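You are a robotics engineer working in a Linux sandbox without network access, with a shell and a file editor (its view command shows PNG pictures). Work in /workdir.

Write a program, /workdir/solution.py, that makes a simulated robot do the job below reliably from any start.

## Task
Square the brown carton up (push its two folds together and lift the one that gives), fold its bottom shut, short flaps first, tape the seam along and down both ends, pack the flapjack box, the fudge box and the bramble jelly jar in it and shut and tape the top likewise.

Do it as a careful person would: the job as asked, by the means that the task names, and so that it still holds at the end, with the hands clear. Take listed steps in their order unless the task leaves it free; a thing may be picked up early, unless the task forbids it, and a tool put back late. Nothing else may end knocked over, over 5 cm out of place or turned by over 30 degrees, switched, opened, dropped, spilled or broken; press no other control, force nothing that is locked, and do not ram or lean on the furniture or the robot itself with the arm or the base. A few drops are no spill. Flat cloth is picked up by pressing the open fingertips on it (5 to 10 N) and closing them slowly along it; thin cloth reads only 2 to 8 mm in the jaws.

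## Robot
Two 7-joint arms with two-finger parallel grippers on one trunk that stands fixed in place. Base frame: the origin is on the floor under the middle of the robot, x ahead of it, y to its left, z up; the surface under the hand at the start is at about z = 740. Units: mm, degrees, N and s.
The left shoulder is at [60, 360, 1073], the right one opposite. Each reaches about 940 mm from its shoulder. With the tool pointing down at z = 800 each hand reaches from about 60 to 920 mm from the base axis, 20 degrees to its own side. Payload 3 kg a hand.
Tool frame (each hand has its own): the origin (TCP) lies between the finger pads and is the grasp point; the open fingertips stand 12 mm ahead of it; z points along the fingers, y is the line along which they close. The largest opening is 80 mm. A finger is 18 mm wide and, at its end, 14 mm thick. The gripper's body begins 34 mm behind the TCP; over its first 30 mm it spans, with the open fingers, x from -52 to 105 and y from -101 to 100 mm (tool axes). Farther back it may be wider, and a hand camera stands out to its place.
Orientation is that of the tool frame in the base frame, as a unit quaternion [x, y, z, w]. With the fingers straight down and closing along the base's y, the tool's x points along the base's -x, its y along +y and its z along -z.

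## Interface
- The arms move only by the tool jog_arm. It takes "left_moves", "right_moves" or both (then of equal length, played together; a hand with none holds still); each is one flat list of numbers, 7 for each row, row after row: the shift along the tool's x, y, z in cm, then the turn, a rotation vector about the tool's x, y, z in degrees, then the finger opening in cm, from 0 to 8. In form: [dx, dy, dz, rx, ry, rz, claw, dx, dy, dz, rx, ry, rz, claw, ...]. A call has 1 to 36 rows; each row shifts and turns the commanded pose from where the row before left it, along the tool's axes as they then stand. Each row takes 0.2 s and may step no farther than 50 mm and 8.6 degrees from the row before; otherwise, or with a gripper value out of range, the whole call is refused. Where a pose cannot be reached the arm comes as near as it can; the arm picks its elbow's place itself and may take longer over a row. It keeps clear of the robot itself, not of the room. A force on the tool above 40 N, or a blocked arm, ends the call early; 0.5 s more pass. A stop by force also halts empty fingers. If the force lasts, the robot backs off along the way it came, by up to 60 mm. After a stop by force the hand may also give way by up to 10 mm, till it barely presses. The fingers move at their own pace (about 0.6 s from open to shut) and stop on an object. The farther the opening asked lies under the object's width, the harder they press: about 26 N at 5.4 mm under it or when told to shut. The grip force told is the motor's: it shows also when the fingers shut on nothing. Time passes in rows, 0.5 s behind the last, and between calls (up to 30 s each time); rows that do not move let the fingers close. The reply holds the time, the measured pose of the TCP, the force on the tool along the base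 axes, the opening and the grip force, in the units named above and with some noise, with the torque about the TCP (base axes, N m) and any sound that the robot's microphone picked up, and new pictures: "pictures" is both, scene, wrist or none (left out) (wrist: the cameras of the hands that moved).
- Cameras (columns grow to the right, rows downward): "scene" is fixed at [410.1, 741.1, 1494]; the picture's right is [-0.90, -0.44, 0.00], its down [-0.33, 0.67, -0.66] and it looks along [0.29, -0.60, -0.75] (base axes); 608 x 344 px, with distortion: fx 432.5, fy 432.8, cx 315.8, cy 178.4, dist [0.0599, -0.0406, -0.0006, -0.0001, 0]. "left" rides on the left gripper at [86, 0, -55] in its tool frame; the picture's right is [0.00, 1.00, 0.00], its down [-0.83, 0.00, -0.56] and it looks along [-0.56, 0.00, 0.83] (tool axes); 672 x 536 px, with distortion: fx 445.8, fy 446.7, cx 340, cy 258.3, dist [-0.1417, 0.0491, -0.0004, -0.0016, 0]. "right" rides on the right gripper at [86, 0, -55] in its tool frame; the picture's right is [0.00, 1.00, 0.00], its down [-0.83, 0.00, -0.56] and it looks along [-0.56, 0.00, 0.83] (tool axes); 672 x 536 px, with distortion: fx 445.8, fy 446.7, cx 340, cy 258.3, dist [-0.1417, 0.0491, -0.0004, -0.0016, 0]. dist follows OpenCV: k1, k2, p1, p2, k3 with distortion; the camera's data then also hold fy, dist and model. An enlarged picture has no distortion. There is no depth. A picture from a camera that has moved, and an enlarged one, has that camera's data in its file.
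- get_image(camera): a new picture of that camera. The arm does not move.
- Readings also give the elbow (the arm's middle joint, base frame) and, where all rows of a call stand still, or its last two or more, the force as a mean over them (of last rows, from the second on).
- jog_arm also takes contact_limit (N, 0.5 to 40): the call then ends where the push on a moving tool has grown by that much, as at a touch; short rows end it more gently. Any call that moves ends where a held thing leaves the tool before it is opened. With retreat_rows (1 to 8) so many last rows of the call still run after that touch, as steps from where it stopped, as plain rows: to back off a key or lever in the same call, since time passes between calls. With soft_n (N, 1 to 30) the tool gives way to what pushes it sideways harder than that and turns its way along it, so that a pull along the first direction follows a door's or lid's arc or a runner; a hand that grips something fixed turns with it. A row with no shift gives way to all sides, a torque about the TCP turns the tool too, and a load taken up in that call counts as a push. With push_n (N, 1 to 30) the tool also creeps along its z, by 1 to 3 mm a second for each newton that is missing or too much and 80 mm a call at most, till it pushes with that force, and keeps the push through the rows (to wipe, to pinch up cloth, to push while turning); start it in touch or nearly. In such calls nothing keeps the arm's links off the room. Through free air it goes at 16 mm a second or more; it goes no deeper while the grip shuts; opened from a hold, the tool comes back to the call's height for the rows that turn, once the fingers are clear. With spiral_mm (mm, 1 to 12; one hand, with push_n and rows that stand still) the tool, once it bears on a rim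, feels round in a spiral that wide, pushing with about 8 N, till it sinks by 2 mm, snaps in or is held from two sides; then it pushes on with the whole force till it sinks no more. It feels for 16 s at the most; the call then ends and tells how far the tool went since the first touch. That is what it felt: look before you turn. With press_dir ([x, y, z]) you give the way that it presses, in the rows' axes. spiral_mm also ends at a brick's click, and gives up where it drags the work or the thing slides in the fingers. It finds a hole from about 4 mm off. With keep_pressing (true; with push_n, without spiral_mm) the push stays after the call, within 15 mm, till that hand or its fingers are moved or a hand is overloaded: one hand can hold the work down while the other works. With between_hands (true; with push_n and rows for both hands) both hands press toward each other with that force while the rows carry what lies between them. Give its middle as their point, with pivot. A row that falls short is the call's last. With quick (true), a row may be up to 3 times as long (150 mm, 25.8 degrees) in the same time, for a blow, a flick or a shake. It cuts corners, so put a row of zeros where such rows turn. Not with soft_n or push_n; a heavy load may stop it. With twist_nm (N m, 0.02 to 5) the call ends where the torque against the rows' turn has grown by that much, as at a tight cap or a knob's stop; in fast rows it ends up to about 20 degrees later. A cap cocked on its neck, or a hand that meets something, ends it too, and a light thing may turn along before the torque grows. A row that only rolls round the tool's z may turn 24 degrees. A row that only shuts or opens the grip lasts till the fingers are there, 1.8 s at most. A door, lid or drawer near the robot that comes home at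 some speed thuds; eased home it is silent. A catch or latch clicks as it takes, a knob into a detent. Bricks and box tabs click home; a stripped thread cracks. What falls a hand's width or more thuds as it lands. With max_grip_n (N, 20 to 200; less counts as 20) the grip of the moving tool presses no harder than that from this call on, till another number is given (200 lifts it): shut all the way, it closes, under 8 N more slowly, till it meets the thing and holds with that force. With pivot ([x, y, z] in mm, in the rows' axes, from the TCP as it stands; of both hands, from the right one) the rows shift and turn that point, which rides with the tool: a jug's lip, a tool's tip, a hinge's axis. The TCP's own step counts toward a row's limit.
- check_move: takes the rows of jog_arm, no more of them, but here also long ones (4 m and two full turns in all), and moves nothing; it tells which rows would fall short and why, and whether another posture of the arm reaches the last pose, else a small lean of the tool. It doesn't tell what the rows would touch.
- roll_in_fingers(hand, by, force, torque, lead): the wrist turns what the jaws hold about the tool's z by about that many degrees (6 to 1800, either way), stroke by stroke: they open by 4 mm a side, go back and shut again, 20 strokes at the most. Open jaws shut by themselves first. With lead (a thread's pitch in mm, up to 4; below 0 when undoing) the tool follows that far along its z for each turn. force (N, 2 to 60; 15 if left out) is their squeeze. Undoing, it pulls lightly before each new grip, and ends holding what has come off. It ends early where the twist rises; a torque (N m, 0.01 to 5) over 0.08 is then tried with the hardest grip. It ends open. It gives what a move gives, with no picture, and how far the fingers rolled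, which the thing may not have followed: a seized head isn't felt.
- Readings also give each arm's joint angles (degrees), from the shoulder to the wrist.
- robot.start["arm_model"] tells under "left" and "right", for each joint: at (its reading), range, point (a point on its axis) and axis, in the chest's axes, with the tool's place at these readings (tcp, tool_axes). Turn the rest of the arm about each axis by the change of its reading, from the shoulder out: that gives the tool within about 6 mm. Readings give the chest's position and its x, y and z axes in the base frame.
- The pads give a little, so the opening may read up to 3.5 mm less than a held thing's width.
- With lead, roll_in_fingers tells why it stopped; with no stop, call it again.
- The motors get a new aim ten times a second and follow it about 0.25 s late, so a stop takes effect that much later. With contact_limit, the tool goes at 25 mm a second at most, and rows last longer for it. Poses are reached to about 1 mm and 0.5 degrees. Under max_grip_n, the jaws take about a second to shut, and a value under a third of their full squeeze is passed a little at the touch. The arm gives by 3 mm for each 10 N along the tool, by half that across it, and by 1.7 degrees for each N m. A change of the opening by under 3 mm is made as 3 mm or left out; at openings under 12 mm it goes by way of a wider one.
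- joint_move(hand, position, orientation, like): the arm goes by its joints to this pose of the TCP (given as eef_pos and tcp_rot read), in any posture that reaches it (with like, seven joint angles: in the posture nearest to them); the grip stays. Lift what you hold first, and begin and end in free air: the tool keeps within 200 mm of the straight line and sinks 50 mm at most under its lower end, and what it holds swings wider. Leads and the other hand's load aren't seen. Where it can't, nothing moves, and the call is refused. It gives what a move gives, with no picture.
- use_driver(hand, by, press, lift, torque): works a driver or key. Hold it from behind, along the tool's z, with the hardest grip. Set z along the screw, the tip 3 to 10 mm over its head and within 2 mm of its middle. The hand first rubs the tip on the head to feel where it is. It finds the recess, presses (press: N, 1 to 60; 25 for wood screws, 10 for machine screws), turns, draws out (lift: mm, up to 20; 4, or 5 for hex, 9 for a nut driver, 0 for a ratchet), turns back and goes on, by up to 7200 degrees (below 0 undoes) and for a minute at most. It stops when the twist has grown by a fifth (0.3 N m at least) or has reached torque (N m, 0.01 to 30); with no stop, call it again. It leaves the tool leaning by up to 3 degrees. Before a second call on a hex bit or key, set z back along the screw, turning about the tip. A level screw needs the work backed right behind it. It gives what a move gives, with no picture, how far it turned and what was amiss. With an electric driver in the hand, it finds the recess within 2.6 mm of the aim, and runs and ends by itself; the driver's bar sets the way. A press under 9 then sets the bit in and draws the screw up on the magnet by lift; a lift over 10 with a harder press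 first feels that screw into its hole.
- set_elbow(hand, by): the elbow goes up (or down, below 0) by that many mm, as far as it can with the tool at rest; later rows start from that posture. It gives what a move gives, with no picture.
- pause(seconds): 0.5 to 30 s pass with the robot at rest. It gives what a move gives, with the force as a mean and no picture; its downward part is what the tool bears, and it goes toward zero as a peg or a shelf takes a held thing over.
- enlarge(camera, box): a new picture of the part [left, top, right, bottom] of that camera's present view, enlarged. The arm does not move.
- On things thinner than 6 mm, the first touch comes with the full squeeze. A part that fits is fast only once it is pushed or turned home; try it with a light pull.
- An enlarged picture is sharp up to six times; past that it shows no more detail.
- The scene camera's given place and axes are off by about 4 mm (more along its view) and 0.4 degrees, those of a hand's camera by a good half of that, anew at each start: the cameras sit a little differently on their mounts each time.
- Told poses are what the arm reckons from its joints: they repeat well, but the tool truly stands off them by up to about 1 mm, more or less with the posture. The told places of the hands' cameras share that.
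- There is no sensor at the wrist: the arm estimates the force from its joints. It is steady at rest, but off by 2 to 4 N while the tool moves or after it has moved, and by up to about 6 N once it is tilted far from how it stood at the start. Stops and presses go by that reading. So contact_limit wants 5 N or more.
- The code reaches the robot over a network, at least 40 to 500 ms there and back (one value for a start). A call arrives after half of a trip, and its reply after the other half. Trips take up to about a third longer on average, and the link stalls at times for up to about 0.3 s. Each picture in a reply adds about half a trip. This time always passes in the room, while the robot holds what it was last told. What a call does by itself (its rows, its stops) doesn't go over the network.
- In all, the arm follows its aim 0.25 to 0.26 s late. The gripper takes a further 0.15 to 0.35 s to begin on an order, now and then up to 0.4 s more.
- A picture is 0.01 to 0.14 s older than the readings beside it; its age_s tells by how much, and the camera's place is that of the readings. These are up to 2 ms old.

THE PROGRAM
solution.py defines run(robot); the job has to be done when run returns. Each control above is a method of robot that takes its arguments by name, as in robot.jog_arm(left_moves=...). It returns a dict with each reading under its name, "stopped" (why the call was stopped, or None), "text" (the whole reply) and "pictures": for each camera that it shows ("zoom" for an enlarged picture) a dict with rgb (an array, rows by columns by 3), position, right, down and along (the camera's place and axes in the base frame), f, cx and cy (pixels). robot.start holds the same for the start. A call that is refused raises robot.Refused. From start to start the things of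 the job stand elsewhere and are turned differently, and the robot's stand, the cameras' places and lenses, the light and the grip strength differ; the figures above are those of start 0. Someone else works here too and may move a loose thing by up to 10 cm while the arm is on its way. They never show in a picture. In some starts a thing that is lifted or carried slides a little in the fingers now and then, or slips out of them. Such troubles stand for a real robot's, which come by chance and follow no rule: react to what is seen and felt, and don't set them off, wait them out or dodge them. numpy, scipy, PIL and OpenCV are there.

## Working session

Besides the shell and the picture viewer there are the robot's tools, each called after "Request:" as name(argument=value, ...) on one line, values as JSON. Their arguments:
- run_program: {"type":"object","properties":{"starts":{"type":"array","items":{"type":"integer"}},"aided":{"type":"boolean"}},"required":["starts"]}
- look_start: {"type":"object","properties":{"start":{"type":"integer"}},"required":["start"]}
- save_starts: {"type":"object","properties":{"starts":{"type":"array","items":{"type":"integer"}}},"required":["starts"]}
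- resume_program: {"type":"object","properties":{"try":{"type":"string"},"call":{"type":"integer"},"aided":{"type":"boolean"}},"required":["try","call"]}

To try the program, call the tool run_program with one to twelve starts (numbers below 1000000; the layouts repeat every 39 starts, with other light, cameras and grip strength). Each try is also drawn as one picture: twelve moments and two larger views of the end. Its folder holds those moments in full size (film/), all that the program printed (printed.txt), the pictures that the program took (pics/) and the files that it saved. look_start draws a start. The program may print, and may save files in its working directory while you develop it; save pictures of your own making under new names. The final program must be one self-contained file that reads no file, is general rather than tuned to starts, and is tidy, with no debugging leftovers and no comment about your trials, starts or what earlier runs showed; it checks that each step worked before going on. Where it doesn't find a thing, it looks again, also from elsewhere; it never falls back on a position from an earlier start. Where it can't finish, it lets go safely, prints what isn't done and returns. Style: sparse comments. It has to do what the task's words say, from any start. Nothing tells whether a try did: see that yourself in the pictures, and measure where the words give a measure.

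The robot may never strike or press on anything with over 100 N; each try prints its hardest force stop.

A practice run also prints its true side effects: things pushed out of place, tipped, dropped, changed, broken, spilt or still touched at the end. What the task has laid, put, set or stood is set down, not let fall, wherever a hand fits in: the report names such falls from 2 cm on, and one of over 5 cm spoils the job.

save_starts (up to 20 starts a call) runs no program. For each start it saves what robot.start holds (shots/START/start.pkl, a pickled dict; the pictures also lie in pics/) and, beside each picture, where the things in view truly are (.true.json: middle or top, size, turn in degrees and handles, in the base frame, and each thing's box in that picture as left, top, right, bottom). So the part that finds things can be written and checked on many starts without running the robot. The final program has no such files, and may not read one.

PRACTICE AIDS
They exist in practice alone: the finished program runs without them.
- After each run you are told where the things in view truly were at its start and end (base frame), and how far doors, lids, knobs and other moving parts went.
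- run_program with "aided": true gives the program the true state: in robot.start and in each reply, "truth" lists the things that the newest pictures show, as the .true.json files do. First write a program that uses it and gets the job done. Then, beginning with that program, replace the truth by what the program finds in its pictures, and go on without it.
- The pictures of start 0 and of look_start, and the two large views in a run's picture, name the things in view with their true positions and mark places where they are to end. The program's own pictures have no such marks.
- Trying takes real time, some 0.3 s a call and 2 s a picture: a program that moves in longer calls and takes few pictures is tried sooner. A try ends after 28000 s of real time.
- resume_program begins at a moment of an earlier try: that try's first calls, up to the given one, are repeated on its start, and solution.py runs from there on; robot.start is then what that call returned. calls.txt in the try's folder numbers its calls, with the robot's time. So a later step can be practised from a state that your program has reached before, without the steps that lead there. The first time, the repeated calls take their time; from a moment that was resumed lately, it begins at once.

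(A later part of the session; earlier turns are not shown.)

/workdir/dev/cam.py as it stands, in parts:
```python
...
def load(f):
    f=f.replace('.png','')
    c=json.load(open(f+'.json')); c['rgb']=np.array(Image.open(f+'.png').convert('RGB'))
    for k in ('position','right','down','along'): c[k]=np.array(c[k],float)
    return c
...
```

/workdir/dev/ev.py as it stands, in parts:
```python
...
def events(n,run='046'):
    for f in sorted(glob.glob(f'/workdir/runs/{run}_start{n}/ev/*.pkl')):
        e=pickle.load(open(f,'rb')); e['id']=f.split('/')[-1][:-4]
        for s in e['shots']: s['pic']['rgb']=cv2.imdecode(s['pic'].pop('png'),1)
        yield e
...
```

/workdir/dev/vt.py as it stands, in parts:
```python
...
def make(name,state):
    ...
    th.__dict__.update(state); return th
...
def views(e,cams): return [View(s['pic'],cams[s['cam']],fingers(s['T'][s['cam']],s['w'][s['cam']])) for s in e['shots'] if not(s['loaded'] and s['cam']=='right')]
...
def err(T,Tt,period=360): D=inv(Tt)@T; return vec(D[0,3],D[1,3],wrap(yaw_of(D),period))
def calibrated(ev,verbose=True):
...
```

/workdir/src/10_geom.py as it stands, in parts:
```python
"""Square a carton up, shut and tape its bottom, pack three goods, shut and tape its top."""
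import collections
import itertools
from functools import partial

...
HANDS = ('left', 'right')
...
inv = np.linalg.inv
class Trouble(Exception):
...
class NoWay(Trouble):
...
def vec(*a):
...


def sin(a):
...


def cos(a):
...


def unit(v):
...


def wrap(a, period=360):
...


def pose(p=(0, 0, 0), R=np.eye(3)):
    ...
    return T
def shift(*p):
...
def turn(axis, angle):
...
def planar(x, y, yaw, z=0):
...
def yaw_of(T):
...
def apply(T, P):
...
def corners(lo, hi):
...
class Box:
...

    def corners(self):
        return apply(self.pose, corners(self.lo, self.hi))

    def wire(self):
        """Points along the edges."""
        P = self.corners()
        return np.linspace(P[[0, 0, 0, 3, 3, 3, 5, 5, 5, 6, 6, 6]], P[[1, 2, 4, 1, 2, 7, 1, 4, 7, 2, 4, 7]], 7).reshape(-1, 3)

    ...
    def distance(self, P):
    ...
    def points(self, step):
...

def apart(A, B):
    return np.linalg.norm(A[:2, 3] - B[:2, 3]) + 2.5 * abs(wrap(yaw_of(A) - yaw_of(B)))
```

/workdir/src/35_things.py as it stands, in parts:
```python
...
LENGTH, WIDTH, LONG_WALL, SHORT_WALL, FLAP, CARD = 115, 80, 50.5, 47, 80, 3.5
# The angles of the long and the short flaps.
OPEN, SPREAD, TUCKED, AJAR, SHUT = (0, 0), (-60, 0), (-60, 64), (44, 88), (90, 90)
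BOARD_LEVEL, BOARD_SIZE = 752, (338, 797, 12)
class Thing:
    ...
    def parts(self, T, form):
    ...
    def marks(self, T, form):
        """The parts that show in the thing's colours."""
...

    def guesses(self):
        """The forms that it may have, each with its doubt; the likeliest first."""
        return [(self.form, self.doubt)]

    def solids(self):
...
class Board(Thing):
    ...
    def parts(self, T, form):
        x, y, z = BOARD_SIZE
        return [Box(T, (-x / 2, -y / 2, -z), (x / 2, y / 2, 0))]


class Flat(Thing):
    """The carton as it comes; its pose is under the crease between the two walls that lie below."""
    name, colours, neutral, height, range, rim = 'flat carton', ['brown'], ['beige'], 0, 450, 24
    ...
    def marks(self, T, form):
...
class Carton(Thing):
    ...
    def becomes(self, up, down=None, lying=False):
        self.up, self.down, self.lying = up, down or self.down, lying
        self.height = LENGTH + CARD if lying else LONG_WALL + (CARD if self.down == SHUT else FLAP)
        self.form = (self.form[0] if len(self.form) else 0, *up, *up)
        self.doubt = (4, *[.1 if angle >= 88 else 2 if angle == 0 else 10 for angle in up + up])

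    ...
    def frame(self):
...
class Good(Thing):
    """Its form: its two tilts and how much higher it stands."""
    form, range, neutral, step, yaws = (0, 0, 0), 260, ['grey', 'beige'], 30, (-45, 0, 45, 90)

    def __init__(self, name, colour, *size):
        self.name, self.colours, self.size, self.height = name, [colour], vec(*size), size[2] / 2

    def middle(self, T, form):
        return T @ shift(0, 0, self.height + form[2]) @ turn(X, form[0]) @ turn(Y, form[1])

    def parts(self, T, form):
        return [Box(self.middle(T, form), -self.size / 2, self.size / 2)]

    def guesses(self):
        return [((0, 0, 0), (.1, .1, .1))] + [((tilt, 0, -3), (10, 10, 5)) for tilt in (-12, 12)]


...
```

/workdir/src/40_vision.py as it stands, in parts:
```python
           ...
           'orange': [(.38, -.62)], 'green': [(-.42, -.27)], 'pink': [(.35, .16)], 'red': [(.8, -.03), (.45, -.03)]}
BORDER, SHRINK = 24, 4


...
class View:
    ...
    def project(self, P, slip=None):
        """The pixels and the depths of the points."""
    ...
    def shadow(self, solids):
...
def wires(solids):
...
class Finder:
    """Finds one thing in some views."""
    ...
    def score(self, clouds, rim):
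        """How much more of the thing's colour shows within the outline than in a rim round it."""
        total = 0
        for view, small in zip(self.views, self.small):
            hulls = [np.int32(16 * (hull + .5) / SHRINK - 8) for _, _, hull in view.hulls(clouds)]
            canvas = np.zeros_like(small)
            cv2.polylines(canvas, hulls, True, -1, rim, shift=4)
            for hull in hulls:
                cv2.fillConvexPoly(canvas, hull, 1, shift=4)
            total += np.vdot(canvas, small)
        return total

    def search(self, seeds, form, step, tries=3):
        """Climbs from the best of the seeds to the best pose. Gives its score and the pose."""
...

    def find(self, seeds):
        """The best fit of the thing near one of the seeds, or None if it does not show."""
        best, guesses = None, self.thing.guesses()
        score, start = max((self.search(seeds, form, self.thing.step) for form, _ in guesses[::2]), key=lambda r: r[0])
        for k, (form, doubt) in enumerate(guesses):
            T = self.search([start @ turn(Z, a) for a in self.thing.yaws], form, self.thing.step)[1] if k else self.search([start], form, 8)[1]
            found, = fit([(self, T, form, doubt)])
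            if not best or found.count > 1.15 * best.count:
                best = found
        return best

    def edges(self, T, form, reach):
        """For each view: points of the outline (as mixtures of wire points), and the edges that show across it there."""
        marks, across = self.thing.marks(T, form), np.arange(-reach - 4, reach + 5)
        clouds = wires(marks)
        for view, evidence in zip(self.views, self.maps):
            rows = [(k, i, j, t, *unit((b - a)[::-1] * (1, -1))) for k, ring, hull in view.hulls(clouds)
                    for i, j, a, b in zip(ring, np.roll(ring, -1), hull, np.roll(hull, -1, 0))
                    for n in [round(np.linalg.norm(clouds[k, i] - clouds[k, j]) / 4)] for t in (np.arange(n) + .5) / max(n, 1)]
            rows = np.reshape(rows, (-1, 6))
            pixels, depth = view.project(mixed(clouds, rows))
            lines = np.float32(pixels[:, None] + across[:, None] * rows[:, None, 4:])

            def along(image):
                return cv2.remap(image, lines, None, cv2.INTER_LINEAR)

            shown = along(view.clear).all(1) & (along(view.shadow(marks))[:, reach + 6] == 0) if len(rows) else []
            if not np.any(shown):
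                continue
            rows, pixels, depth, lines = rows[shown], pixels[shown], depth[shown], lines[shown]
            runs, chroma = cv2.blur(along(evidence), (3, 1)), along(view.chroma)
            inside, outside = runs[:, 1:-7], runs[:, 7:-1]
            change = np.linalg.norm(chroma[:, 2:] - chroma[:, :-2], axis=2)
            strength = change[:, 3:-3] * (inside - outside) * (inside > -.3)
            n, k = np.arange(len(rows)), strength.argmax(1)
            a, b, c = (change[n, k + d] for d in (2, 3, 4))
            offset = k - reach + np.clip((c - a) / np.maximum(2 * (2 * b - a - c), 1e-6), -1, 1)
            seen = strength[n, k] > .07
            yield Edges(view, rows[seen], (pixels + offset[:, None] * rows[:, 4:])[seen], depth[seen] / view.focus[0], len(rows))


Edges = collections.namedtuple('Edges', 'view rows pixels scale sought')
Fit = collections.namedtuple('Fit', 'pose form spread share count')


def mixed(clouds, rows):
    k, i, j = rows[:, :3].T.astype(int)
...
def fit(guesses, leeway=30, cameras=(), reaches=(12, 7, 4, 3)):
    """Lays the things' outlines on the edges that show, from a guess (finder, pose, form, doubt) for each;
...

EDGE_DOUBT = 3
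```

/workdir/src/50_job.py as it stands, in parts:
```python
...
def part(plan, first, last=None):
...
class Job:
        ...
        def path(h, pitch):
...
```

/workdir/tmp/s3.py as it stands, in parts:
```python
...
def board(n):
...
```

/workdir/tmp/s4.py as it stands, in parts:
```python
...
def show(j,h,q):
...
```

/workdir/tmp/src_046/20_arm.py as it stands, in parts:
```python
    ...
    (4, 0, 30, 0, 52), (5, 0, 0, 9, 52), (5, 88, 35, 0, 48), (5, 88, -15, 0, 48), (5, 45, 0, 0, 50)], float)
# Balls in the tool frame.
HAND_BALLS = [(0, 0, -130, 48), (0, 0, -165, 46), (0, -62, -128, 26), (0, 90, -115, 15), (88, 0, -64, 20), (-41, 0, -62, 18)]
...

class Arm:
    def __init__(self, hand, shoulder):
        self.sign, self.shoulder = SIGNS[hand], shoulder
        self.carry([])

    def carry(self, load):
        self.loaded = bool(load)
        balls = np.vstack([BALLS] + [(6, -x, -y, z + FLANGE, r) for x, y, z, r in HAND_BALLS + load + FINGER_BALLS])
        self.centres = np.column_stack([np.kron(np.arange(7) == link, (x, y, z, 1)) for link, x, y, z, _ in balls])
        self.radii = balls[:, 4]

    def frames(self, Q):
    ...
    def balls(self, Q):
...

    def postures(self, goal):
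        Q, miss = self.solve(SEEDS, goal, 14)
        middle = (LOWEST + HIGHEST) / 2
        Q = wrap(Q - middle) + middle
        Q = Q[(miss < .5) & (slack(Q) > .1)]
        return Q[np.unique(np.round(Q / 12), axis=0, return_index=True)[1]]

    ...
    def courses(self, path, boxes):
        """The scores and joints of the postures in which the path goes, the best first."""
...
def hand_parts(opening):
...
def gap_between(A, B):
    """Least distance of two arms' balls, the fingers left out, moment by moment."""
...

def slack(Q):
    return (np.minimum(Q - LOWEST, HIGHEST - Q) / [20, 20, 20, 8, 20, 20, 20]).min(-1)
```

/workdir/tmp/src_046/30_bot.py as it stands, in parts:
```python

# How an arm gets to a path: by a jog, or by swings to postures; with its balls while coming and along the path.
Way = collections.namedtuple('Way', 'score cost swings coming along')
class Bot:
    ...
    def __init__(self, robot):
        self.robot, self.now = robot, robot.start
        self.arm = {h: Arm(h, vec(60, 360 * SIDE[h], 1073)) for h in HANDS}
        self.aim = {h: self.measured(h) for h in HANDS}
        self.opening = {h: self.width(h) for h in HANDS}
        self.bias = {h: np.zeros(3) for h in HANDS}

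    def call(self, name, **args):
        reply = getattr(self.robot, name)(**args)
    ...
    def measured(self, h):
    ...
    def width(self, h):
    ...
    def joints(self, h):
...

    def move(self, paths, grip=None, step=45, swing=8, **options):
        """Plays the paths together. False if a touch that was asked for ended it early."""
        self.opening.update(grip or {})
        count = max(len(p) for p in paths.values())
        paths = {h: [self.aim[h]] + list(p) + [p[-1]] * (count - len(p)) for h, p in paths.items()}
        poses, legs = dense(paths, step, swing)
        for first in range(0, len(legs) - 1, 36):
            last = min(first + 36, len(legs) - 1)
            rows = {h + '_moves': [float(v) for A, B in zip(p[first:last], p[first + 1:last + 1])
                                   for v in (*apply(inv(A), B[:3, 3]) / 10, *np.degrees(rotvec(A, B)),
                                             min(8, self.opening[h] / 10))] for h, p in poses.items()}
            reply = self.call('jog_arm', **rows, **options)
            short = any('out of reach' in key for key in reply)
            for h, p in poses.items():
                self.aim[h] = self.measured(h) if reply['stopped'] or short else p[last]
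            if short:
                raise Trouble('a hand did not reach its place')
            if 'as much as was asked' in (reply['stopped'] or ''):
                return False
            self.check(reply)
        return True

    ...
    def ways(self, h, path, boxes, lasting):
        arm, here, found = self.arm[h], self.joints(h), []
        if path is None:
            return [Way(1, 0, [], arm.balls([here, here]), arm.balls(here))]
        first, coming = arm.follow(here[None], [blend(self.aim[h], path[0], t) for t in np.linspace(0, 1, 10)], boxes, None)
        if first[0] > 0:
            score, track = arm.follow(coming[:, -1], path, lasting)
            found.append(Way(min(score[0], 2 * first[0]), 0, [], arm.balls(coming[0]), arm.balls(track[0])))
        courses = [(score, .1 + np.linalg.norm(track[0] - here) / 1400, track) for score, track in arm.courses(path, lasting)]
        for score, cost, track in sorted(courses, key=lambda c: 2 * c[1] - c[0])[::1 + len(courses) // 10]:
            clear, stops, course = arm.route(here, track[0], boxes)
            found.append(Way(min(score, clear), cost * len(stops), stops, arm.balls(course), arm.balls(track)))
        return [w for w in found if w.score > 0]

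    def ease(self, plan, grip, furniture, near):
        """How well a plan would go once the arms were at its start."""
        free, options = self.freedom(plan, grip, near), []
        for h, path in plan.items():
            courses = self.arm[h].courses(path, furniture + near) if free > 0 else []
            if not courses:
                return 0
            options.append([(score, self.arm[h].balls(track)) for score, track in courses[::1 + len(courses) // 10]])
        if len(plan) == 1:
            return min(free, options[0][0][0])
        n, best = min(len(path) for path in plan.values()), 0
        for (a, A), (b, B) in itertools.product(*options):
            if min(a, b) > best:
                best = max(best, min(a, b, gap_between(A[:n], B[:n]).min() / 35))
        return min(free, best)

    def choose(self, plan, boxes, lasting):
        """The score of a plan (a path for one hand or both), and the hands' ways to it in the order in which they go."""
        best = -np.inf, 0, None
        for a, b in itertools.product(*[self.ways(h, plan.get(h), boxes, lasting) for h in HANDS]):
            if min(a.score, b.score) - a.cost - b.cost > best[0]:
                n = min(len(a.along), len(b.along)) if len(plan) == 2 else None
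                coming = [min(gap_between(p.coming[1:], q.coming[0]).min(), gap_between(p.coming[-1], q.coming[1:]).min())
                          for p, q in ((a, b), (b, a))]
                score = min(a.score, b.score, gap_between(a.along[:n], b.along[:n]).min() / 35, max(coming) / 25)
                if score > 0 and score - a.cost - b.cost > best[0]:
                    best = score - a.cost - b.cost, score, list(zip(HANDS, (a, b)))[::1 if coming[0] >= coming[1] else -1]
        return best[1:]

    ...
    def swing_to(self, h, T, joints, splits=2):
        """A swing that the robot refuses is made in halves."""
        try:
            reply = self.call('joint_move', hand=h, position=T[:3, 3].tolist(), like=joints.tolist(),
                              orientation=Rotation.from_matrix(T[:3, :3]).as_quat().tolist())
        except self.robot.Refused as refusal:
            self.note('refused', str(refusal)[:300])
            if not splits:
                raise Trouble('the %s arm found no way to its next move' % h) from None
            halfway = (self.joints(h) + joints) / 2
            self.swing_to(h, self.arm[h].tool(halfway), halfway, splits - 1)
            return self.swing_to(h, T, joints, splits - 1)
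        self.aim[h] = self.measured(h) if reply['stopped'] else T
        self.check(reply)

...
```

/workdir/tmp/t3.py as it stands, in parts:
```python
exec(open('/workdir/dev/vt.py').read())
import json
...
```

View /workdir/tmp/m.png

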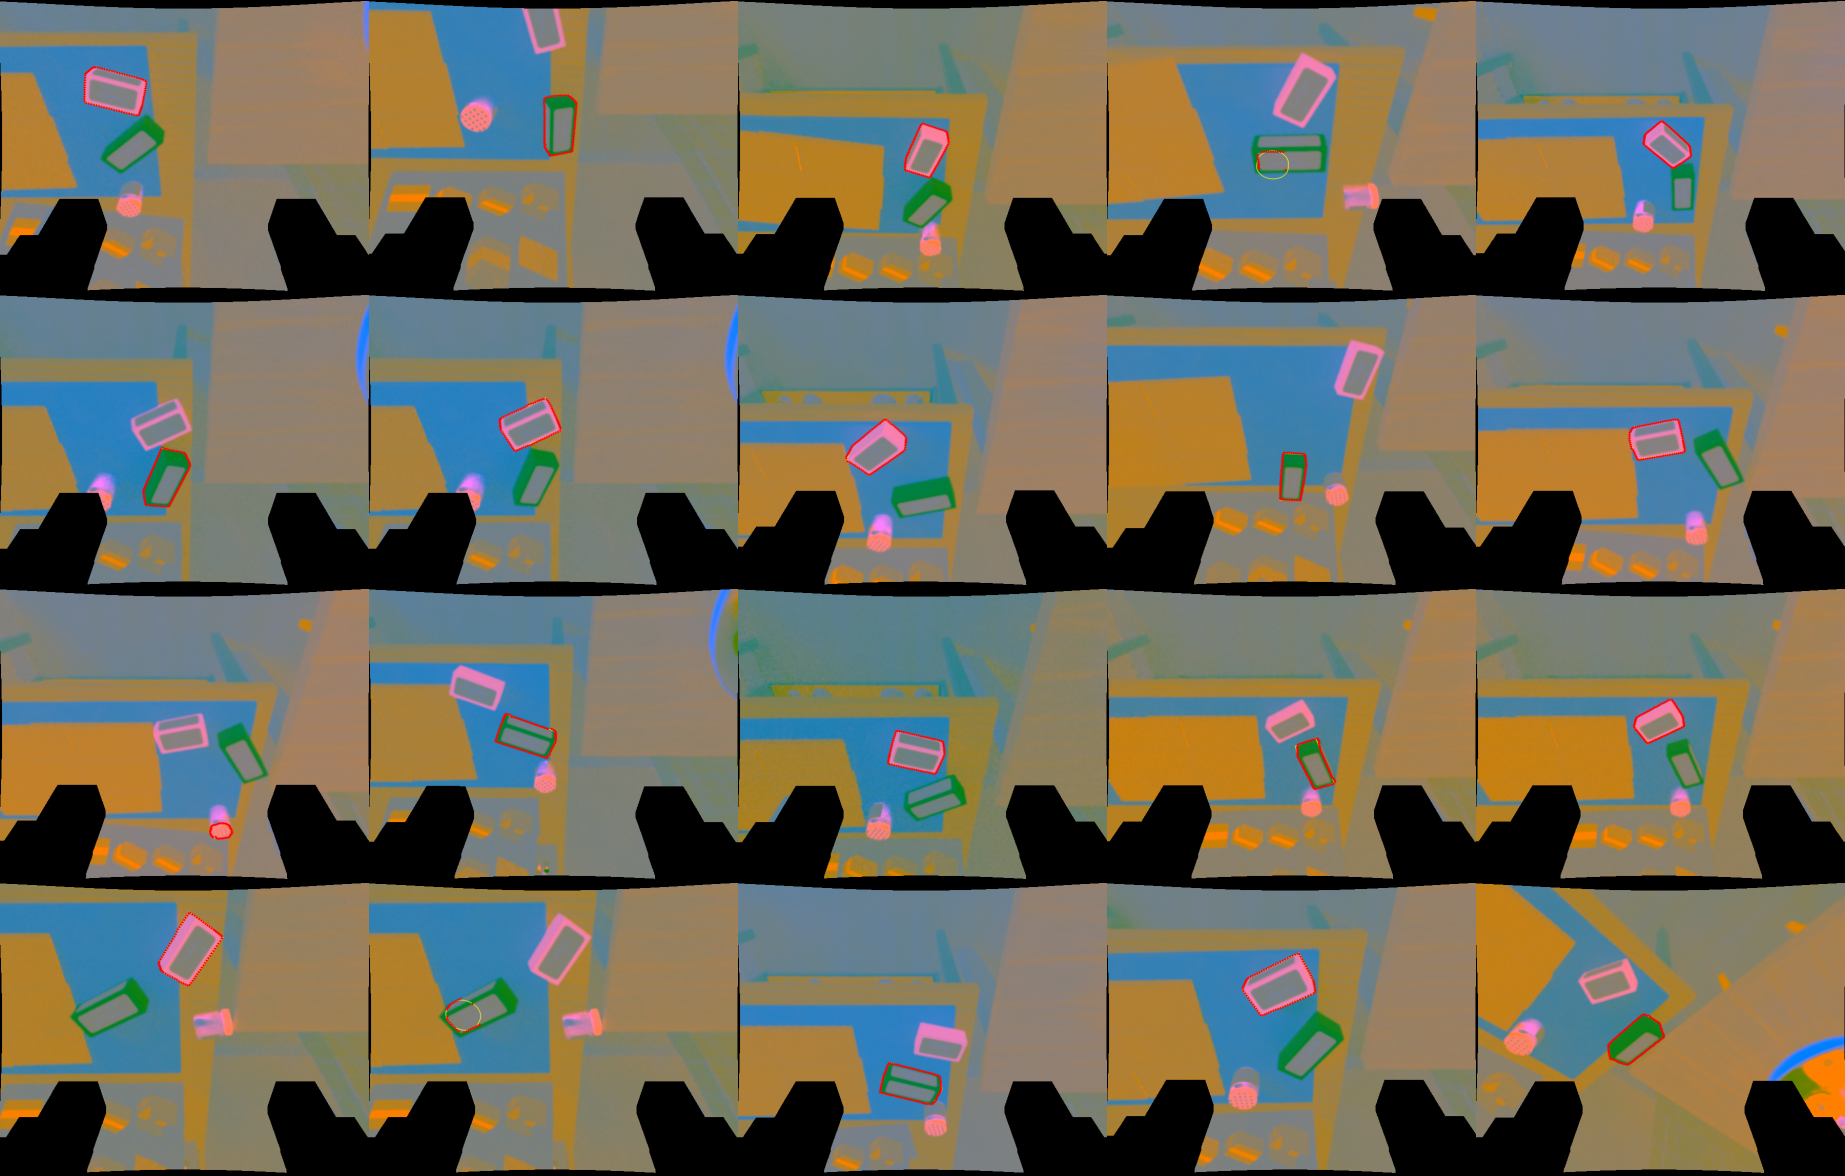

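```bash
cd /workdir; cp -r src tmp/src_pre7; python3 - <<'E'
def edit(p,pairs):
    s=open(p).read()
    for a,b in pairs:
        assert s.count(a)==1,(p,a,s.count(a)); s=s.replace(a,b)
    open(p,'w').write(s)
edit('/workdir/src/35_things.py',[
('''    def guesses(self):
        """The forms that it may have, each with its doubt; the likeliest first."""''','''    def guesses(self, inset):
        """The forms that it may have so far inside the board's edge, each with its doubt; the likeliest first."""'''),
('''    def guesses(self):
        return [((0, 0, 0), (.1, .1, .1))] + [((tilt, 0, -3), (10, 10, 5)) for tilt in (-12, 12)]
''','''    def guesses(self, inset):
        return [((0, 0, 0), (.1, .1, .1))] + [((tilt, 0, -3), (10, 10, 5)) for tilt in (-12, 12) if inset < 12]
'''),
('''    def guesses(self):
        standing, lying = 0, self.size[0] / 2 - self.height
        return [((0, tilt, z - step), (.1, .1, .1)) for tilt, z in ((0, standing), (90, lying)) for step in (0, BOARD_SIZE[2])]
''','''    def guesses(self, inset):
        step = BOARD_SIZE[2] * (inset < -8)
        return [((0, 0, -step), (.1, .1, .1)), ((0, 90, self.size[0] / 2 - self.height - step), (.1, .1, .1))]
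'''),
('''        return [Box(T, (-x / 2, -y / 2, -z), (x / 2, y / 2, 0))]
''','''        return [Box(T, (-x / 2, -y / 2, -z), (x / 2, y / 2, 0))]

    def inset(self, T):
        return np.inf if self.pose is None else (vec(*BOARD_SIZE) / 2 - np.abs(apply(inv(self.pose), T[:3, 3])))[:2].min()
'''),
('''        self.up, self.down, self.lying = up, down or self.down, lying
''','''        self.up, self.down, self.lying, self.views = up, down or self.down, lying, ()
'''),
])
s=open('/workdir/src/40_vision.py').read()
a=s.index('    def find(self, seeds):'); b=s.index('    def edges(self')
s=s[:a]+'''    def find(self, seeds, board):
        """The best fit of the thing near one of the seeds, or None if it does not show."""
        thing, best = self.thing, None
        start = max((self.search(seeds, form, thing.step) for form, _ in thing.guesses(np.inf)), key=lambda r: r[0])[1]
        for form, doubt in thing.guesses(board.inset(start)):
            score, T = self.search([start @ turn(Z, a) for a in thing.yaws], form, thing.step / 2, 2)
            found, = fit([(self, T, form, doubt)])
            if score > 0 and found.sure and (not best or found.count > 1.15 * best.count):
                best = found
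        return best

'''+s[b:]
open('/workdir/src/40_vision.py','w').write(s)
edit('/workdir/src/40_vision.py',[
("            total += np.vdot(canvas, small)\n","            total += np.vdot(canvas, np.where(canvas > 0, small, 2 * np.maximum(small, 0)))\n"),
('''

Edges = collections.namedtuple('Edges', 'view rows pixels scale sought')
Fit = collections.namedtuple('Fit', 'pose form spread share count')
''',''),
('''

EDGE_DOUBT = 3
''',''),
("BORDER, SHRINK = 24, 4\n","""BORDER, SHRINK, EDGE_DOUBT = 24, 4, 3
Edges = collections.namedtuple('Edges', 'view rows pixels scale sought')


class Fit(collections.namedtuple('Fit', 'pose form spread share count')):
    \"\"\"Beside the result: how uncertain its place is, and what share and number of outline points lie on edges.\"\"\"

    @property
    def sure(self):
        return self.spread < 4 and self.share > .25 and self.count > 20
"""),
])
open('/workdir/src/40_vision.py','a').write('''

class Eyes:
    """Takes pictures and keeps the things' poses up to date from them."""

    def __init__(self, bot, board):
        self.bot, self.board, self.cameras = bot, board, collections.defaultdict(Camera)

    def view(self, name, reply=None):
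        bot = self.bot
        picture = (reply or bot.call('get_image', camera=name))['pictures'][name]
        if name in HANDS:
            hidden = [part.moved(bot.measured(name)) for part in hand_parts(bot.width(name))[3:] + bot.load[name]]
        else:
            hidden = [Box(shift(x, y, z), [-r] * 3, [r] * 3) for h in HANDS for x, y, z, r in bot.arm[h].balls(bot.joints(h))[0]]
        return View(picture, self.cameras[name], hidden)

    def find(self, thing, views, centre, reach=(120, 120)):
        """Searches round the centre. True if the thing shows there."""
        xs, ys = (np.arange(-(r // thing.step), r // thing.step + 1) * thing.step for r in reach)
        found = Finder(thing, views).find([centre @ planar(x, y, a) for x in xs for y in ys for a in thing.yaws], self.board)
        self.bot.note('find', thing.name, found and '%.1f %.2f %d' % found[2:])
        if found:
            thing.pose, thing.form, thing.views = found.pose, found.form, views
            if isinstance(thing, Jar) and thing.lying:
                self.tell_ends_apart(thing)
        return bool(found)

    def tell_ends_apart(self, jar):
        """A lying jar's body is on that side of its lid where less of the ground shows."""
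        def ground(T):
            return sum(np.vdot(view.shadow(jar.parts(T, jar.form)), view.evidence(['blue', 'brown', 'beige'])) for view in jar.views)

        jar.pose = min(jar.pose, jar.pose @ planar(2 * jar.height - 12, 0, 180), key=ground)

    def unmoved(self, thing, views):
        """Whether the views show the thing where it is thought to be; a small thing's pose is refined by them."""
        finder, doubt = Finder(thing, views), thing.guesses(self.board.inset(thing.pose))[-1][1]
        found, = fit([(finder, thing.pose, thing.form, doubt)], leeway=3)
        self.bot.note('confirm', thing.name, '%.1f' % apart(found.pose, thing.pose), '%.1f %.2f %d' % found[2:])
        if not found.sure or apart(found.pose, thing.pose) > 12:
            return False
        if thing.views and isinstance(thing, (Good, Gun)):
            thing.pose, thing.form = fit([(Finder(thing, [*thing.views, *views]), thing.pose, thing.form, doubt)], reaches=(7, 5, 4))[0][:2]
        return True

    def flaps_moved(self, carton, before):
        """Whether no flap shows clearly better at the angle that it had before."""
        finder = Finder(carton, carton.views)
        scores = [finder.score(wires(carton.marks(carton.pose, np.where(np.arange(5) == k, before, carton.form))), 2) for k in range(-1, 5)]
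        self.bot.note('flaps', ii(np.subtract(scores[2:], scores[0])))
        return max(scores[2:]) < scores[0] + 120

    def share(self, views, colours, points, normal):
        """The share of the points, on a face with that normal, at which one of the views shows the colours; None if none sees them."""
        shown = []
        for view in views:
            pixels, depth = view.project(points)
            clear, evidence = (cv2.remap(image, np.float32(pixels[None]), None, cv2.INTER_LINEAR)[0] for image in (view.clear, view.evidence(colours)))
            if unit(view.pose[:3, 3] - points.mean(0)) @ normal > .15:
                shown.append(np.where((clear > 0) & (depth > 0), evidence, -2))
        best = np.max(shown + [np.full(len(points), -2)], 0)
        return (best > 0).sum() / (best > -2).sum() if (best > -2).mean() > .5 else None
''')
edit('/workdir/src/10_geom.py',[
("import collections\n","import collections\nimport copy\n"),
('''    def corners(self):
        return apply(self.pose, corners(self.lo, self.hi))

    def wire(self):
        """Points along the edges."""
        P = self.corners()
''','''    def moved(self, T):
        solid = copy.copy(self)
        solid.pose = T @ self.pose
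        return solid

    def wire(self):
        """84 points along the edges."""
        P = apply(self.pose, corners(self.lo, self.hi))
'''),
])
edit('/workdir/src/20_arm.py',[
("        self.loaded = bool(load)\n",""),
('''    def postures(self, goal):''','''    def sweep(self, Q, boxes):
        T, P = self.frames(Q), self.balls(Q)
        elbow = P[:, ELBOW_BALLS]
        room = np.min([b.distance(elbow[..., :3].copy()) - elbow[..., 3] for b in boxes], (0, 2), initial=500) if boxes else np.full(len(T), 500)
        return Sweep(P, np.linspace(T[:, 3, :3, 3], T[:, 4, :3, 3], 7, axis=1), room)

    def postures(self, goal):'''),
('''# Balls in the tool frame.''','''ELBOW_BALLS = slice(2, 11)
# Balls in the tool frame.'''),
('''

class Arm:''','''# An arm from moment to moment: its balls, points along its forearm, and the room round its elbow.
Sweep = collections.namedtuple('Sweep', 'balls forearm room')


class Arm:'''),
('''def slack(Q):''','''def harmony(a, b, count=None):
    """How well two sweeps go together. The robot swerves the elbows when the forearms near each other, which takes room."""
    a, b = (Sweep(*[values[:count] for values in sweep]) for sweep in (a, b))
    crowding = np.maximum(0, 260 - np.linalg.norm(a.forearm[:, :, None] - b.forearm[:, None], axis=-1).min((1, 2)))
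    room = np.minimum(a.room, b.room)
    return min(gap_between(a.balls, b.balls).min() / 35, (np.maximum(room - 3 * crowding, room / 15) / 30).min())


def slack(Q):'''),
])
edit('/workdir/src/30_bot.py',[
("with its balls while coming and along the path.","with its balls while coming and its sweep along the path."),
("        self.bias = {h: np.zeros(3) for h in HANDS}\n","        self.bias = {h: np.zeros(3) for h in HANDS}\n        self.load = {h: [] for h in HANDS}\n"),
('''    def move(self, paths''','''    def holds(self, h, solids=(), balls=()):
        """From now on these solids (base frame) and balls (tool frame) ride with the hand."""
        self.load[h] = [solid.moved(inv(self.aim[h])) for solid in solids]
        self.arm[h].carry(list(balls))

    def move(self, paths'''),
("arm.balls([here, here]), arm.balls(here))]","arm.balls([here, here]), arm.sweep(here, []))]"),
("arm.balls(coming[0]), arm.balls(track[0])))","arm.balls(coming[0]), arm.sweep(track[0], lasting)))"),
("        courses = [(score, .1 + np.linalg.norm(track[0] - here) / 1400, track) for score, track in arm.courses(path, lasting)]\n",
 "        # With the second joint near zero a swing may end in another posture than the one asked for.\n        courses = [(score, .1 + np.linalg.norm(track[0] - here) / 1400 + max(0, .3 - abs(track[0, 1]) / 40), track)\n                   for score, track in arm.courses(path, lasting)]\n"),
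("arm.balls(course), arm.balls(track)))","arm.balls(course), arm.sweep(track, lasting)))"),
("(score, self.arm[h].balls(track)) for score","(score, self.arm[h].sweep(track, furniture)) for score"),
("gap_between(A[:n], B[:n]).min() / 35))","harmony(A, B, n)))"),
("n = min(len(a.along), len(b.along)) if","n = min(len(a.along.room), len(b.along.room)) if"),
("gap_between(a.along[:n], b.along[:n]).min() / 35, max","harmony(a.along, b.along, n), max"),
("raise Trouble('the %s arm found no way","raise NoWay('the %s arm found no way"),
])
E
sed -i 's/room = np.min(\[b.distance(elbow\[..., :3\].copy()) - elbow\[..., 3\] for b in boxes\], (0, 2), initial=500) if boxes else np.full(len(T), 500)/room = np.min([np.full(elbow.shape[:2], 900)] + [b.distance(elbow[..., :3].copy()) - elbow[..., 3] for b in boxes], (0, 2))/' src/20_arm.py
cat >> dev/vt.py <<'E'
def ii(v): return '('+','.join('%d'%round(float(a)) for a in v)+')'
class FB:
    notes=[]
    def note(s,*a): s.notes.append(' '.join(map(str,a)))
def eyes_for(B):
    b=Board(); b.pose=B; return Eyes(FB(),b)
E
cat > tmp/t5.py <<'E'
exec(open('/workdir/dev/vt.py').read())
rng=np.random.default_rng(0)
for n in map(int,sys.argv[1:]):
    ev=list(events(n)); cams,V,r,b,fl=calibrated(ev,0); ey=eyes_for(b.pose); prev=None; lastv={}
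    for e in ev:
        th=make(e['name'],e['state']); T,form=e['truth']; V=views(e,cams); FB.notes.clear(); t=time.time()
        def off(d): a=rng.uniform(0,360); return T@planar(d*cos(a),d*sin(a),rng.uniform(-1,1)*d/5)
        if e['kind']=='locate':
            o=''
            for d in (8,100):
                th.form=form; ok=ey.find(th,V,off(d)); o+=' %s'%(err(th.pose,T,180 if 'box' in th.name else 360) if ok else 'NONE')
            if e['name']=='carton':
                o+=' %s'%th.form.round()
                if prev and prev[0]!=th.up and prev[1]==(th.down,th.lying):
                    ey.flaps_moved(th,(0,*prev[0],*prev[0]))
                prev=(th.up,(th.down,th.lying))
                if th.up==SHUT and not th.lying:
                    F=th.frame; top=LONG_WALL+CARD
                    o+=' tape %s'%[ey.share(V,['orange'],apply(F,P),F[:3,:3]@N) for P,N in (([(x,y,top) for x in range(-105,106,15) for y in(-8,8)],Z),*[([(s*(LENGTH+CARD),y,top-z) for z in range(8,33,6) for y in(-8,8)],s*X) for s in(-1,1)])]
            lastv[e['name']]=V
            print(n,e['id'],e['name'][:5],o,FB.notes[1:],'%.1fs'%(time.time()-t))
        else:
            o=''
            for d in (1.5,20,20,40,40,90,90):
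                th.pose,th.form,th.views=off(d),form,lastv.get(e['name'],()); ok=ey.unmoved(th,V); o+='Y' if ok else '.'
                if d<2: o+=' %s '%err(th.pose,T) if not 'carton' in th.name else ' '
            print(n,e['id'],'   conf',e['name'][:5],o,FB.notes[0].split(th.name)[1],'|',[x.split(th.name)[1] for x,k in zip(FB.notes[1:],o[-6:]) if k=='Y'])
E
OMP_NUM_THREADS=1 timeout 500 python3 tmp/t5.py 0 > tmp/o1.txt 2>&1 & OMP_NUM_THREADS=1 timeout 500 python3 tmp/t5.py 31 > tmp/o2.txt 2>&1; wait; cat tmp/o1.txt tmp/o2.txt | sed 's/np.float64//g; s/find [a-z ]*//' | cut -c1-200
```

```text
0 004 flat   [-2.1 -1.6 -0.5] [-2.1 -1.5 -0.5] ['0.2 0.78 655'] 1.9s
0 008 flat   [-2.6 -1.3 -0.4] [-2.6 -1.3 -0.4] ['0.2 0.74 576'] 1.5s
0 012    conf flat  Y ......  2.2 0.4 1.00 272 | []
0 023 carto  [-2.2 -1.6  0.5] [-2.2 -1.6  0.5] [4. 1. 0. 0. 1.] ['0.5 0.67 497'] 1.6s
0 027    conf carto Y ......  2.2 1.9 0.50 190 | []
0 036 carto  [-0.1 -1.   0.1] [-0.1 -1.   0.1] [ 1.  1.  0. -2.  0.] ['0.3 0.69 530'] 1.6s
0 040    conf carto Y ......  2.7 0.6 0.50 309 | []
0 048 carto  [ 0.  -0.5  0.3] [ 0.1 -0.5  0.3] [  1. -59.   1. -55.   0.] ['0.3 0.54 546', 'flaps (-214,1,-194,1)'] 1.9s
0 052    conf carto Y ......  2.2 0.2 0.72 570 | []
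0 060    conf carto Y ......  2.4 0.3 0.57 332 | []
0 073 carto  [-1.6  0.1  0.1] [-1.6  0.1  0.1] [ 0. 46. 88. 44. 88.] ['0.3 0.49 369', 'flaps (-485,202,-378,-241)'] 3.0s
0 075 tape   [-1.3  0.5 -0.2] [-1.3  0.5 -0.2] ['0.6 0.94 120'] 0.4s
0 078    conf tape  Y [-1.   0.8 -0.3] Y.....  3.8 1.2 1.00 70 | [' 5.2 3.0 0.74 48']
0 086    conf carto Y ......  1.4 2.0 0.46 165 | []
0 113 carto  [-0.7 -0.2 -0.5] [-0.8 -0.1 -0.6] [ 0. 90. 90. 90. 90.] tape [(1.0), (0.0), None] ['0.4 0.42 358', 'flaps (25,0,67,0)'] 2.4s
0 117    conf carto Y ......  1.5 1.2 0.47 162 | []
0 126 carto  [-1.4 -1.1  0.1] [-1.4 -1.2  0. ] [-0. 90. 90. 90. 90.] ['0.4 0.49 360'] 2.8s
0 130    conf carto Y ......  1.8 0.6 0.74 167 | []
0 139 carto  [-0.9 -1.2 -0.1] [-0.9 -1.1 -0.1] [0. 0. 1. 2. 0.] ['0.4 0.66 394'] 1.5s
0 143    conf carto Y YY....  3.5 0.7 0.47 223 | [' 10.4 1.5 0.26 123', ' 10.6 1.7 0.25 117']
0 151 carto  [-1.  -1.4 -0.4] [-1.  -1.4 -0.4] [  1. -58.   1. -59.  -0.] ['0.3 0.46 331', 'flaps (-7,25,-91,1)'] 1.8s
0 153 flapj  [1.6 0.2 0. ] [ 1.8  0.2 -0.4] ['0.6 0.89 92'] 0.2s
0 156    conf flapj Y [ 1.6  0.6 -0. ] .YYY..  3.1 1.1 1.00 80 | [' 4.2 3.0 0.52 42', ' 3.1 2.7 0.64 51', ' 2.4 2.1 0.39 31']
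0 168 fudge  [-0.8 -1.3 -0.1] [-0.8 -1.3 -0. ] ['0.6 0.94 82'] 0.2s
0 171    conf fudge Y [-0.8 -0.6 -0.3] Y.....  2.5 0.6 1.00 85 | [' 2.2 2.2 0.41 35']
0 183 bramb  [-1.1 -1.1 47.9] [-1.1 -1.1 68.3] ['0.8 0.88 42'] 0.6s
0 186    conf bramb Y [-1.  -0.9 -1.2] ......  2.0 0.8 0.98 47 | []
0 200    conf carto Y YY.Y..  4.2 0.6 0.86 249 | [' 8.2 2.3 0.40 113', ' 11.4 1.9 0.46 134', ' 4.9 2.4 0.32 61']
0 208    conf carto Y Y.....  6.6 0.4 0.64 211 | [' 5.2 2.7 0.35 121']
0 221 carto  [-0.9 -1.8 -0.1] [-0.9 -1.7 -0.1] [ 0. 45. 88. 46. 88.] ['0.3 0.60 394', 'flaps (-907,561,-713,-363)'] 1.4s
0 223 tape   [-0.9 -0.1  0. ] [-0.9 -0.1  0. ] ['0.6 0.88 115'] 0.5s
0 226    conf tape  Y [-0.7  0.4 -0.1] ..Y...  3.3 1.2 1.00 71 | [' 7.1 2.9 0.39 24']
0 234    conf carto Y .Y....  2.5 2.6 0.41 123 | [' 4.5 2.8 0.50 140']
0 261 carto  [-1.1 -2.1 -0.2] [-1.2 -2.1 -0.2] [ 0. 90. 90. 90. 90.] tape [(1.0), (0.0), None] ['0.3 0.56 424', 'flaps (-263,-3,-240,0)'] 1.4s
31 004 flat   [-0.2  0.7 -0.4] [-0.2  0.7 -0.4] ['0.2 0.83 676'] 1.3s
31 008 flat   [-0.7  0.8 -0.3] [-0.7  0.8 -0.3] ['0.2 0.78 653'] 1.4s
31 011    conf flat  Y ......  4.4 0.3 0.79 421 | []
31 019 flat   [ 0.9  0.5 -0.2] [ 0.9  0.5 -0.2] ['0.2 0.89 742'] 2.0s
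31 024    conf flat  Y .Y....  1.8 0.4 0.87 283 | [' 9.9 3.0 0.42 142']
31 036 carto  [ 0.8  0.4 -0.2] [ 0.9  0.3 -0.2] [ 2.  0. -0.  1.  1.] ['0.4 0.65 459'] 2.3s
31 040    conf carto Y YY....  3.0 0.9 0.80 193 | [' 3.9 2.2 0.47 119', ' 1.7 2.2 0.41 94']
31 047 carto  [ 0.9  0.4 -0. ] [ 0.8  0.4 -0.1] [ 2.  1.  0. -0.  0.] ['0.3 0.74 596'] 1.8s
31 051    conf carto Y YY....  5.1 1.5 0.71 237 | [' 5.6 2.6 0.48 159', ' 6.7 2.7 0.39 134']
31 061 carto  [ 1.5 -1.9 -0.8] [ 1.5 -1.8 -0.8] [ 0. -3.  0.  0.  0.] ['0.5 0.70 467'] 1.6s
31 065    conf carto Y ......  4.0 0.6 0.46 286 | []
31 073 carto  [ 1.8 -1.4 -1.1] [ 1.7 -1.5 -1. ] [  0. -60.  -0. -58.  -0.] ['0.3 0.50 466', 'flaps (-80,1,-493,0)'] 2.1s
31 077    conf carto Y ......  1.7 0.2 0.67 526 | []
31 085    conf carto Y ......  3.6 0.4 0.58 339 | []
31 099 carto  [ 1.8  0.1 -0. ] [ 1.8  0.1 -0. ] [-0. 43. 88. 47. 88.] ['0.5 0.62 533', 'flaps (-908,10,-653,-133)'] 1.9s
31 101 tape   [ 0.9  0.6 -0.3] [ 0.9  0.6 -0.3] ['0.6 0.92 118'] 0.3s
31 104    conf tape  Y [ 1.   0.5 -0.2] .Y....  1.7 1.2 1.00 72 | [' 4.3 3.0 0.68 54']
31 112    conf carto Y Y.....  5.3 1.4 0.71 248 | [' 2.6 2.6 0.55 191']
31 114 carto  [ 1.8 -2.6 -0.9] [ 1.7 -2.6 -0.9] [ 1. 43. 88. 48. 88.] ['0.8 0.64 229'] 1.5s
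31 118    conf carto Y ......  6.3 1.5 0.77 261 | []
```

```bash
cd /workdir; cat > dev/ed.py <<'E'
def edit(p,pairs):
    p='/workdir/'+p; s=open(p).read()
    for a,b in pairs:
        assert s.count(a)==1,(p,a,s.count(a)); s=s.replace(a,b)
    open(p,'w').write(s)
def between(p,a,b,new):
    p='/workdir/'+p; s=open(p).read(); assert s.count(a)==1,(a,s.count(a)); i=s.index(a); j=s.index(b,i+1) if b else len(s); open(p,'w').write(s[:i]+new+s[j:])
E
python3 - <<'E'
import sys; sys.path.insert(0,'/workdir/dev'); from ed import *
between('src/40_vision.py','    def find(self, thing, views, centre',"    def tell_ends",'''    def find(self, thing, views, centre, reach=(120, 120)):
        """Searches round the centre. True if the thing shows there."""
        found = Finder(thing, views).find(thing.seeds(centre, reach), self.board)
        self.bot.note('find', thing.name, found and '%.1f %.2f %d' % found[2:])
        if found:
            thing.pose, thing.form, thing.views = found.pose, found.form, views
            if isinstance(thing, Jar) and thing.lying:
                self.tell_ends_apart(thing)
        return bool(found)

''')
between('src/40_vision.py','    def unmoved(',None,'''    def unmoved(self, thing, views):
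        """Whether the views show the thing where it is thought to be; a small thing's pose is refined by them."""
        finder, T = Finder(thing, views), thing.pose
        doubt = thing.guesses(self.board.inset(T))[-1][1] if np.any(thing.form) else np.minimum(thing.doubt, 10)
        here, = fit([(finder, T, thing.form, doubt)], leeway=3)
        other, = fit([(finder, finder.search(thing.seeds(T, (60, 60)), thing.form, thing.step, 2)[1], thing.form, doubt)], leeway=10)
        self.bot.note('confirm', thing.name, '%.1f' % apart(here.pose, T), '%.1f %.2f %d' % here[2:], '%.1f %d' % (apart(other.pose, T), other.count))
        if not here.sure or apart(here.pose, T) > 12 or (other.count > 1.15 * here.count and apart(other.pose, T) > 10):
            return False
        if thing.views and isinstance(thing, (Good, Gun)):
            thing.pose, thing.form = fit([(Finder(thing, [*thing.views, *views]), T, thing.form, doubt)], reaches=(7, 5, 4))[0][:2]
        return True

    def flaps_moved(self, carton, before):
        """Whether no flap shows clearly better at the angle that it had before."""
        finder = Finder(carton, carton.views)
        forms = [np.where(np.arange(5) == k, before, carton.form) for k in range(1, 5) if abs(before[k] - carton.form[k]) > 30]
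        now, *others = (finder.score(wires(carton.marks(carton.pose, form)), 2) for form in (carton.form, *forms))
        self.bot.note('flaps', ii(np.subtract(others, now)))
        return len(others) >= 2 and max(others) < now + 150

    def taped(self, carton):
        """For the seam and the two ends: whether the strip shows there, or None where no view tells."""
        end, top, verdicts = LENGTH + CARD, LONG_WALL + CARD, []
        lines = [(np.linspace((20 - end, 0, top), (end - 20, 0, top), 20), Z)]
        lines += [(np.linspace((side * end, 0, top - 6), (side * end, 0, top - 28), 8), side * X) for side in (-1, 1)]
        for line, normal in lines:
            points, gains = apply(carton.frame, line + vec(-45, -9, 9, 45)[:, None, None] * Y), []
            for view in carton.views:
                pixels = np.float32(view.project(points)[0])
                clear, chroma = (cv2.remap(image, pixels, None, cv2.INTER_LINEAR) for image in (view.clear, view.chroma))
                if unit(view.pose[:3, 3] - points.mean((0, 1))) @ carton.frame[:3, :3] @ normal > .15 and clear.mean() > .9:
                    warmth = chroma[..., 0] - chroma[..., 1]
                    gains.append(np.percentile(warmth[1:3].min(0) - warmth[::3].mean(0), 20))
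            self.bot.note('strip', ['%.2f' % g for g in gains])
            verdicts.append(max(gains) > .08 if gains else None)
        return verdicts
''')
edit('src/35_things.py',[('''    def guesses(self, inset):
        """The forms''','''    def seeds(self, centre, reach):
        xs, ys = (np.arange(-(r // self.step), r // self.step + 1) * self.step for r in reach)
        return [centre @ planar(x, y, a) for x in xs for y in ys for a in self.yaws]

    def guesses(self, inset):
        """The forms'''),
("(44, 88), (90, 90)","(44, 70), (90, 90)"),
("form, range, neutral, step, yaws = (0, 0, 0), 260,","form, doubt, range, neutral, step, yaws = (0, 0, 0), (.1, .1, .1), 260,"),
("return [((0, 0, 0), (.1, .1, .1))] +","return [((0, 0, 0), self.doubt)] +"),
("return [((0, 0, -step), (.1, .1, .1)), ((0, 90, self.size[0] / 2 - self.height - step), (.1, .1, .1))]","return [((0, 0, -step), self.doubt), ((0, 90, self.size[0] / 2 - self.height - step), self.doubt)]"),
])
edit('src/40_vision.py',[("        doubt = thing.guesses(self.board.inset(T))[-1][1] if np.any(thing.form) else np.minimum(thing.doubt, 10)\n","        doubt = thing.guesses(self.board.inset(T))[-1][1]\n"),
("def apart_dummy","def apart_dummy")][:1])
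edit('src/10_geom.py',[('''def apart(A, B):
    return np.linalg.norm(A[:2, 3] - B[:2, 3]) + 2.5 * abs(wrap(yaw_of(A) - yaw_of(B)))''','''def apart(A, B, lever=2.5):
    return np.linalg.norm(A[:2, 3] - B[:2, 3]) + lever * abs(wrap(yaw_of(A) - yaw_of(B)))''')])
edit('src/40_vision.py',[("        if not here.sure or apart(here.pose, T) > 12 or (other.count > 1.15 * here.count and apart(other.pose, T) > 10):",
"        near, far = (apart(found.pose, T, 0 if isinstance(thing, Jar) else 1) for found in (here, other))\n        if not here.sure or near > 9 or (other.count > 1.15 * here.count and far > 9):")])
s=open('/workdir/tmp/t5.py').read()
a=s.index("                    F=th.frame"); b=s.index("            lastv[e")
s=s[:a]+"                    o+=' %s'%ey.taped(th)\n"+s[b:]
s=s.replace("for d in (8,100)","for d in (60,)").replace("(1.5,20,20,40,40,90,90)","(1.5,15,20,30,40,60,90)")
open('/workdir/tmp/t5.py','w').write(s)
E
OMP_NUM_THREADS=1 timeout 500 python3 tmp/t5.py 0 > tmp/o1.txt 2>&1 & OMP_NUM_THREADS=1 timeout 500 python3 tmp/t5.py 7 > tmp/o2.txt 2>&1; wait; cat tmp/o1.txt tmp/o2.txt | sed 's/np.float64//g; s/find [a-z ]*//' | cut -c1-200
```

```text
0 004 flat   [-2.1 -1.5 -0.5] [] 0.6s
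0 008 flat   [-2.6 -1.3 -0.4] [] 0.6s
0 012    conf flat  Y ......  4.0 0.4 1.00 273 4.3 275 | []
0 023 carto  [-2.2 -1.6  0.5] [4. 1. 0. 0. 1.] [] 0.7s
0 027    conf carto Y ......  3.3 1.9 0.51 197 5.7 188 | []
0 036 carto  [-0.1 -1.   0.1] [ 1.  1.  0. -2.  0.] [] 0.7s
0 040    conf carto Y ......  2.4 0.6 0.50 313 2.7 310 | []
0 048 carto  [ 0.  -0.5  0.3] [  1. -58.   1. -55.   0.] ['flaps (-227,-183)'] 0.9s
0 052    conf carto Y ......  2.1 0.2 0.73 573 2.1 567 | []
0 060    conf carto Y ......  4.9 0.3 0.56 318 5.1 327 | []
0 073 carto  [-1.6  0.1  0.1] [ 0. 46. 88. 44. 88.] ['flaps (-460,209,-361,-239)'] 0.8s
0 075 tape   [-1.3  0.5 -0.2] [] 0.1s
0 078    conf tape  Y [-1.1  0.8 -0.3] ......  1.7 1.2 1.00 71 1.9 69 | []
0 086    conf carto Y Y.....  2.2 1.9 0.45 160 10.6 149 | [' 6.6 2.7 0.39 139 30.0 147']
0 113 carto  [-0.8 -0.1 -0.6] [ 0. 90. 90. 90. 90.] [np.True_, np.True_, None] ['flaps (21,62)', "strip ['0.67', '0.49']", "strip ['0.13']", 'strip []'] 0.8s
0 117    conf carto Y Y.....  0.9 1.0 0.46 163 2.5 169 | [' 11.5 1.2 0.34 137 20.5 157']
0 126 carto  [-1.4 -1.1  0.1] [-0. 90. 90. 90. 90.] [] 0.7s
0 130    conf carto Y ......  2.4 0.6 0.71 160 4.7 160 | []
0 139 carto  [-0.9 -1.1 -0.1] [0. 0. 1. 2. 0.] [] 0.6s
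0 143    conf carto Y ......  4.1 0.7 0.46 218 4.5 217 | []
0 151 carto  [-1.  -1.4 -0.4] [  1. -58.   1. -58.  -0.] ['flaps (2,-93)'] 0.7s
0 153 flapj  NONE [] 0.1s
0 156    conf flapj Y [1.6 0.6 0.1] ......  2.3 1.1 1.00 83 2.6 82 | []
0 168 fudge  [-0.8 -1.3 -0. ] [] 0.1s
0 171    conf fudge Y [-0.8 -0.6 -0.3] ......  2.2 0.5 1.00 87 2.3 85 | []
0 183 bramb  [-1.1 -1.1 77.1] [] 0.3s
0 186    conf bramb Y [-1.  -0.9 -1. ] ......  2.3 0.8 0.98 47 150.2 46 | []
0 200    conf carto Y ......  3.7 0.6 0.87 250 3.9 250 | []
0 208    conf carto Y ......  5.6 0.4 0.63 211 6.0 229 | []
0 221 carto  [-0.9 -1.8 -0.1] [ 0. 45. 88. 46. 88.] ['flaps (-884,617,-622,-365)'] 0.7s
0 223 tape   [-0.9 -0.1  0. ] [] 0.1s
0 226    conf tape  Y [-0.7  0.4 -0.1] ......  2.7 1.1 1.00 71 2.7 70 | []
0 234    conf carto Y ......  1.5 2.7 0.45 140 23.9 120 | []
0 261 carto  [-1.2 -2.1 -0.2] [ 0. 90. 90. 90. 90.] [np.True_, np.True_, None] ['flaps (-235,-259)', "strip ['0.68', '0.50']", "strip ['0.12']", 'strip []'] 0.7s
7 004 flat   [1.6 0.  0.3] [] 0.6s
7 008 flat   [ 1.5 -0.   0.5] [] 0.6s
7 012    conf flat  Y ......  1.7 0.4 0.92 282 1.7 286 | []
7 023 carto  [-0.5 -0.5  0.2] [ 1.  0.  0. -0.  1.] [] 0.8s
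7 027    conf carto Y ......  4.0 1.6 0.57 188 8.5 192 | []
7 036 carto  [0.9 0.7 0.7] [-1. -0.  0. -1. -0.] [] 0.9s
7 040    conf carto Y ......  2.4 0.6 0.53 325 2.6 313 | []
7 048 carto  [1.3 0.4 0.5] [ -1. -59.   1. -56.  -1.] ['flaps (-764,-86)'] 1.0s
7 052    conf carto Y ......  3.6 0.2 0.79 614 3.7 612 | []
7 060    conf carto Y ......  3.1 0.3 0.68 378 3.3 374 | []
7 073 carto  [0.6 0.7 0.3] [-2. 45. 88. 47. 88.] ['flaps (-685,-1,-465,-299)'] 0.9s
7 075 tape   [ 0.3 -0.   0.3] [] 0.1s
7 078    conf tape  Y [0.2 0.2 0.1] ......  0.5 1.2 0.90 64 0.6 63 | []
7 086    conf carto Y Y.....  2.6 2.7 0.51 177 9.1 173 | [' 4.7 2.5 0.50 171 48.4 151']
```

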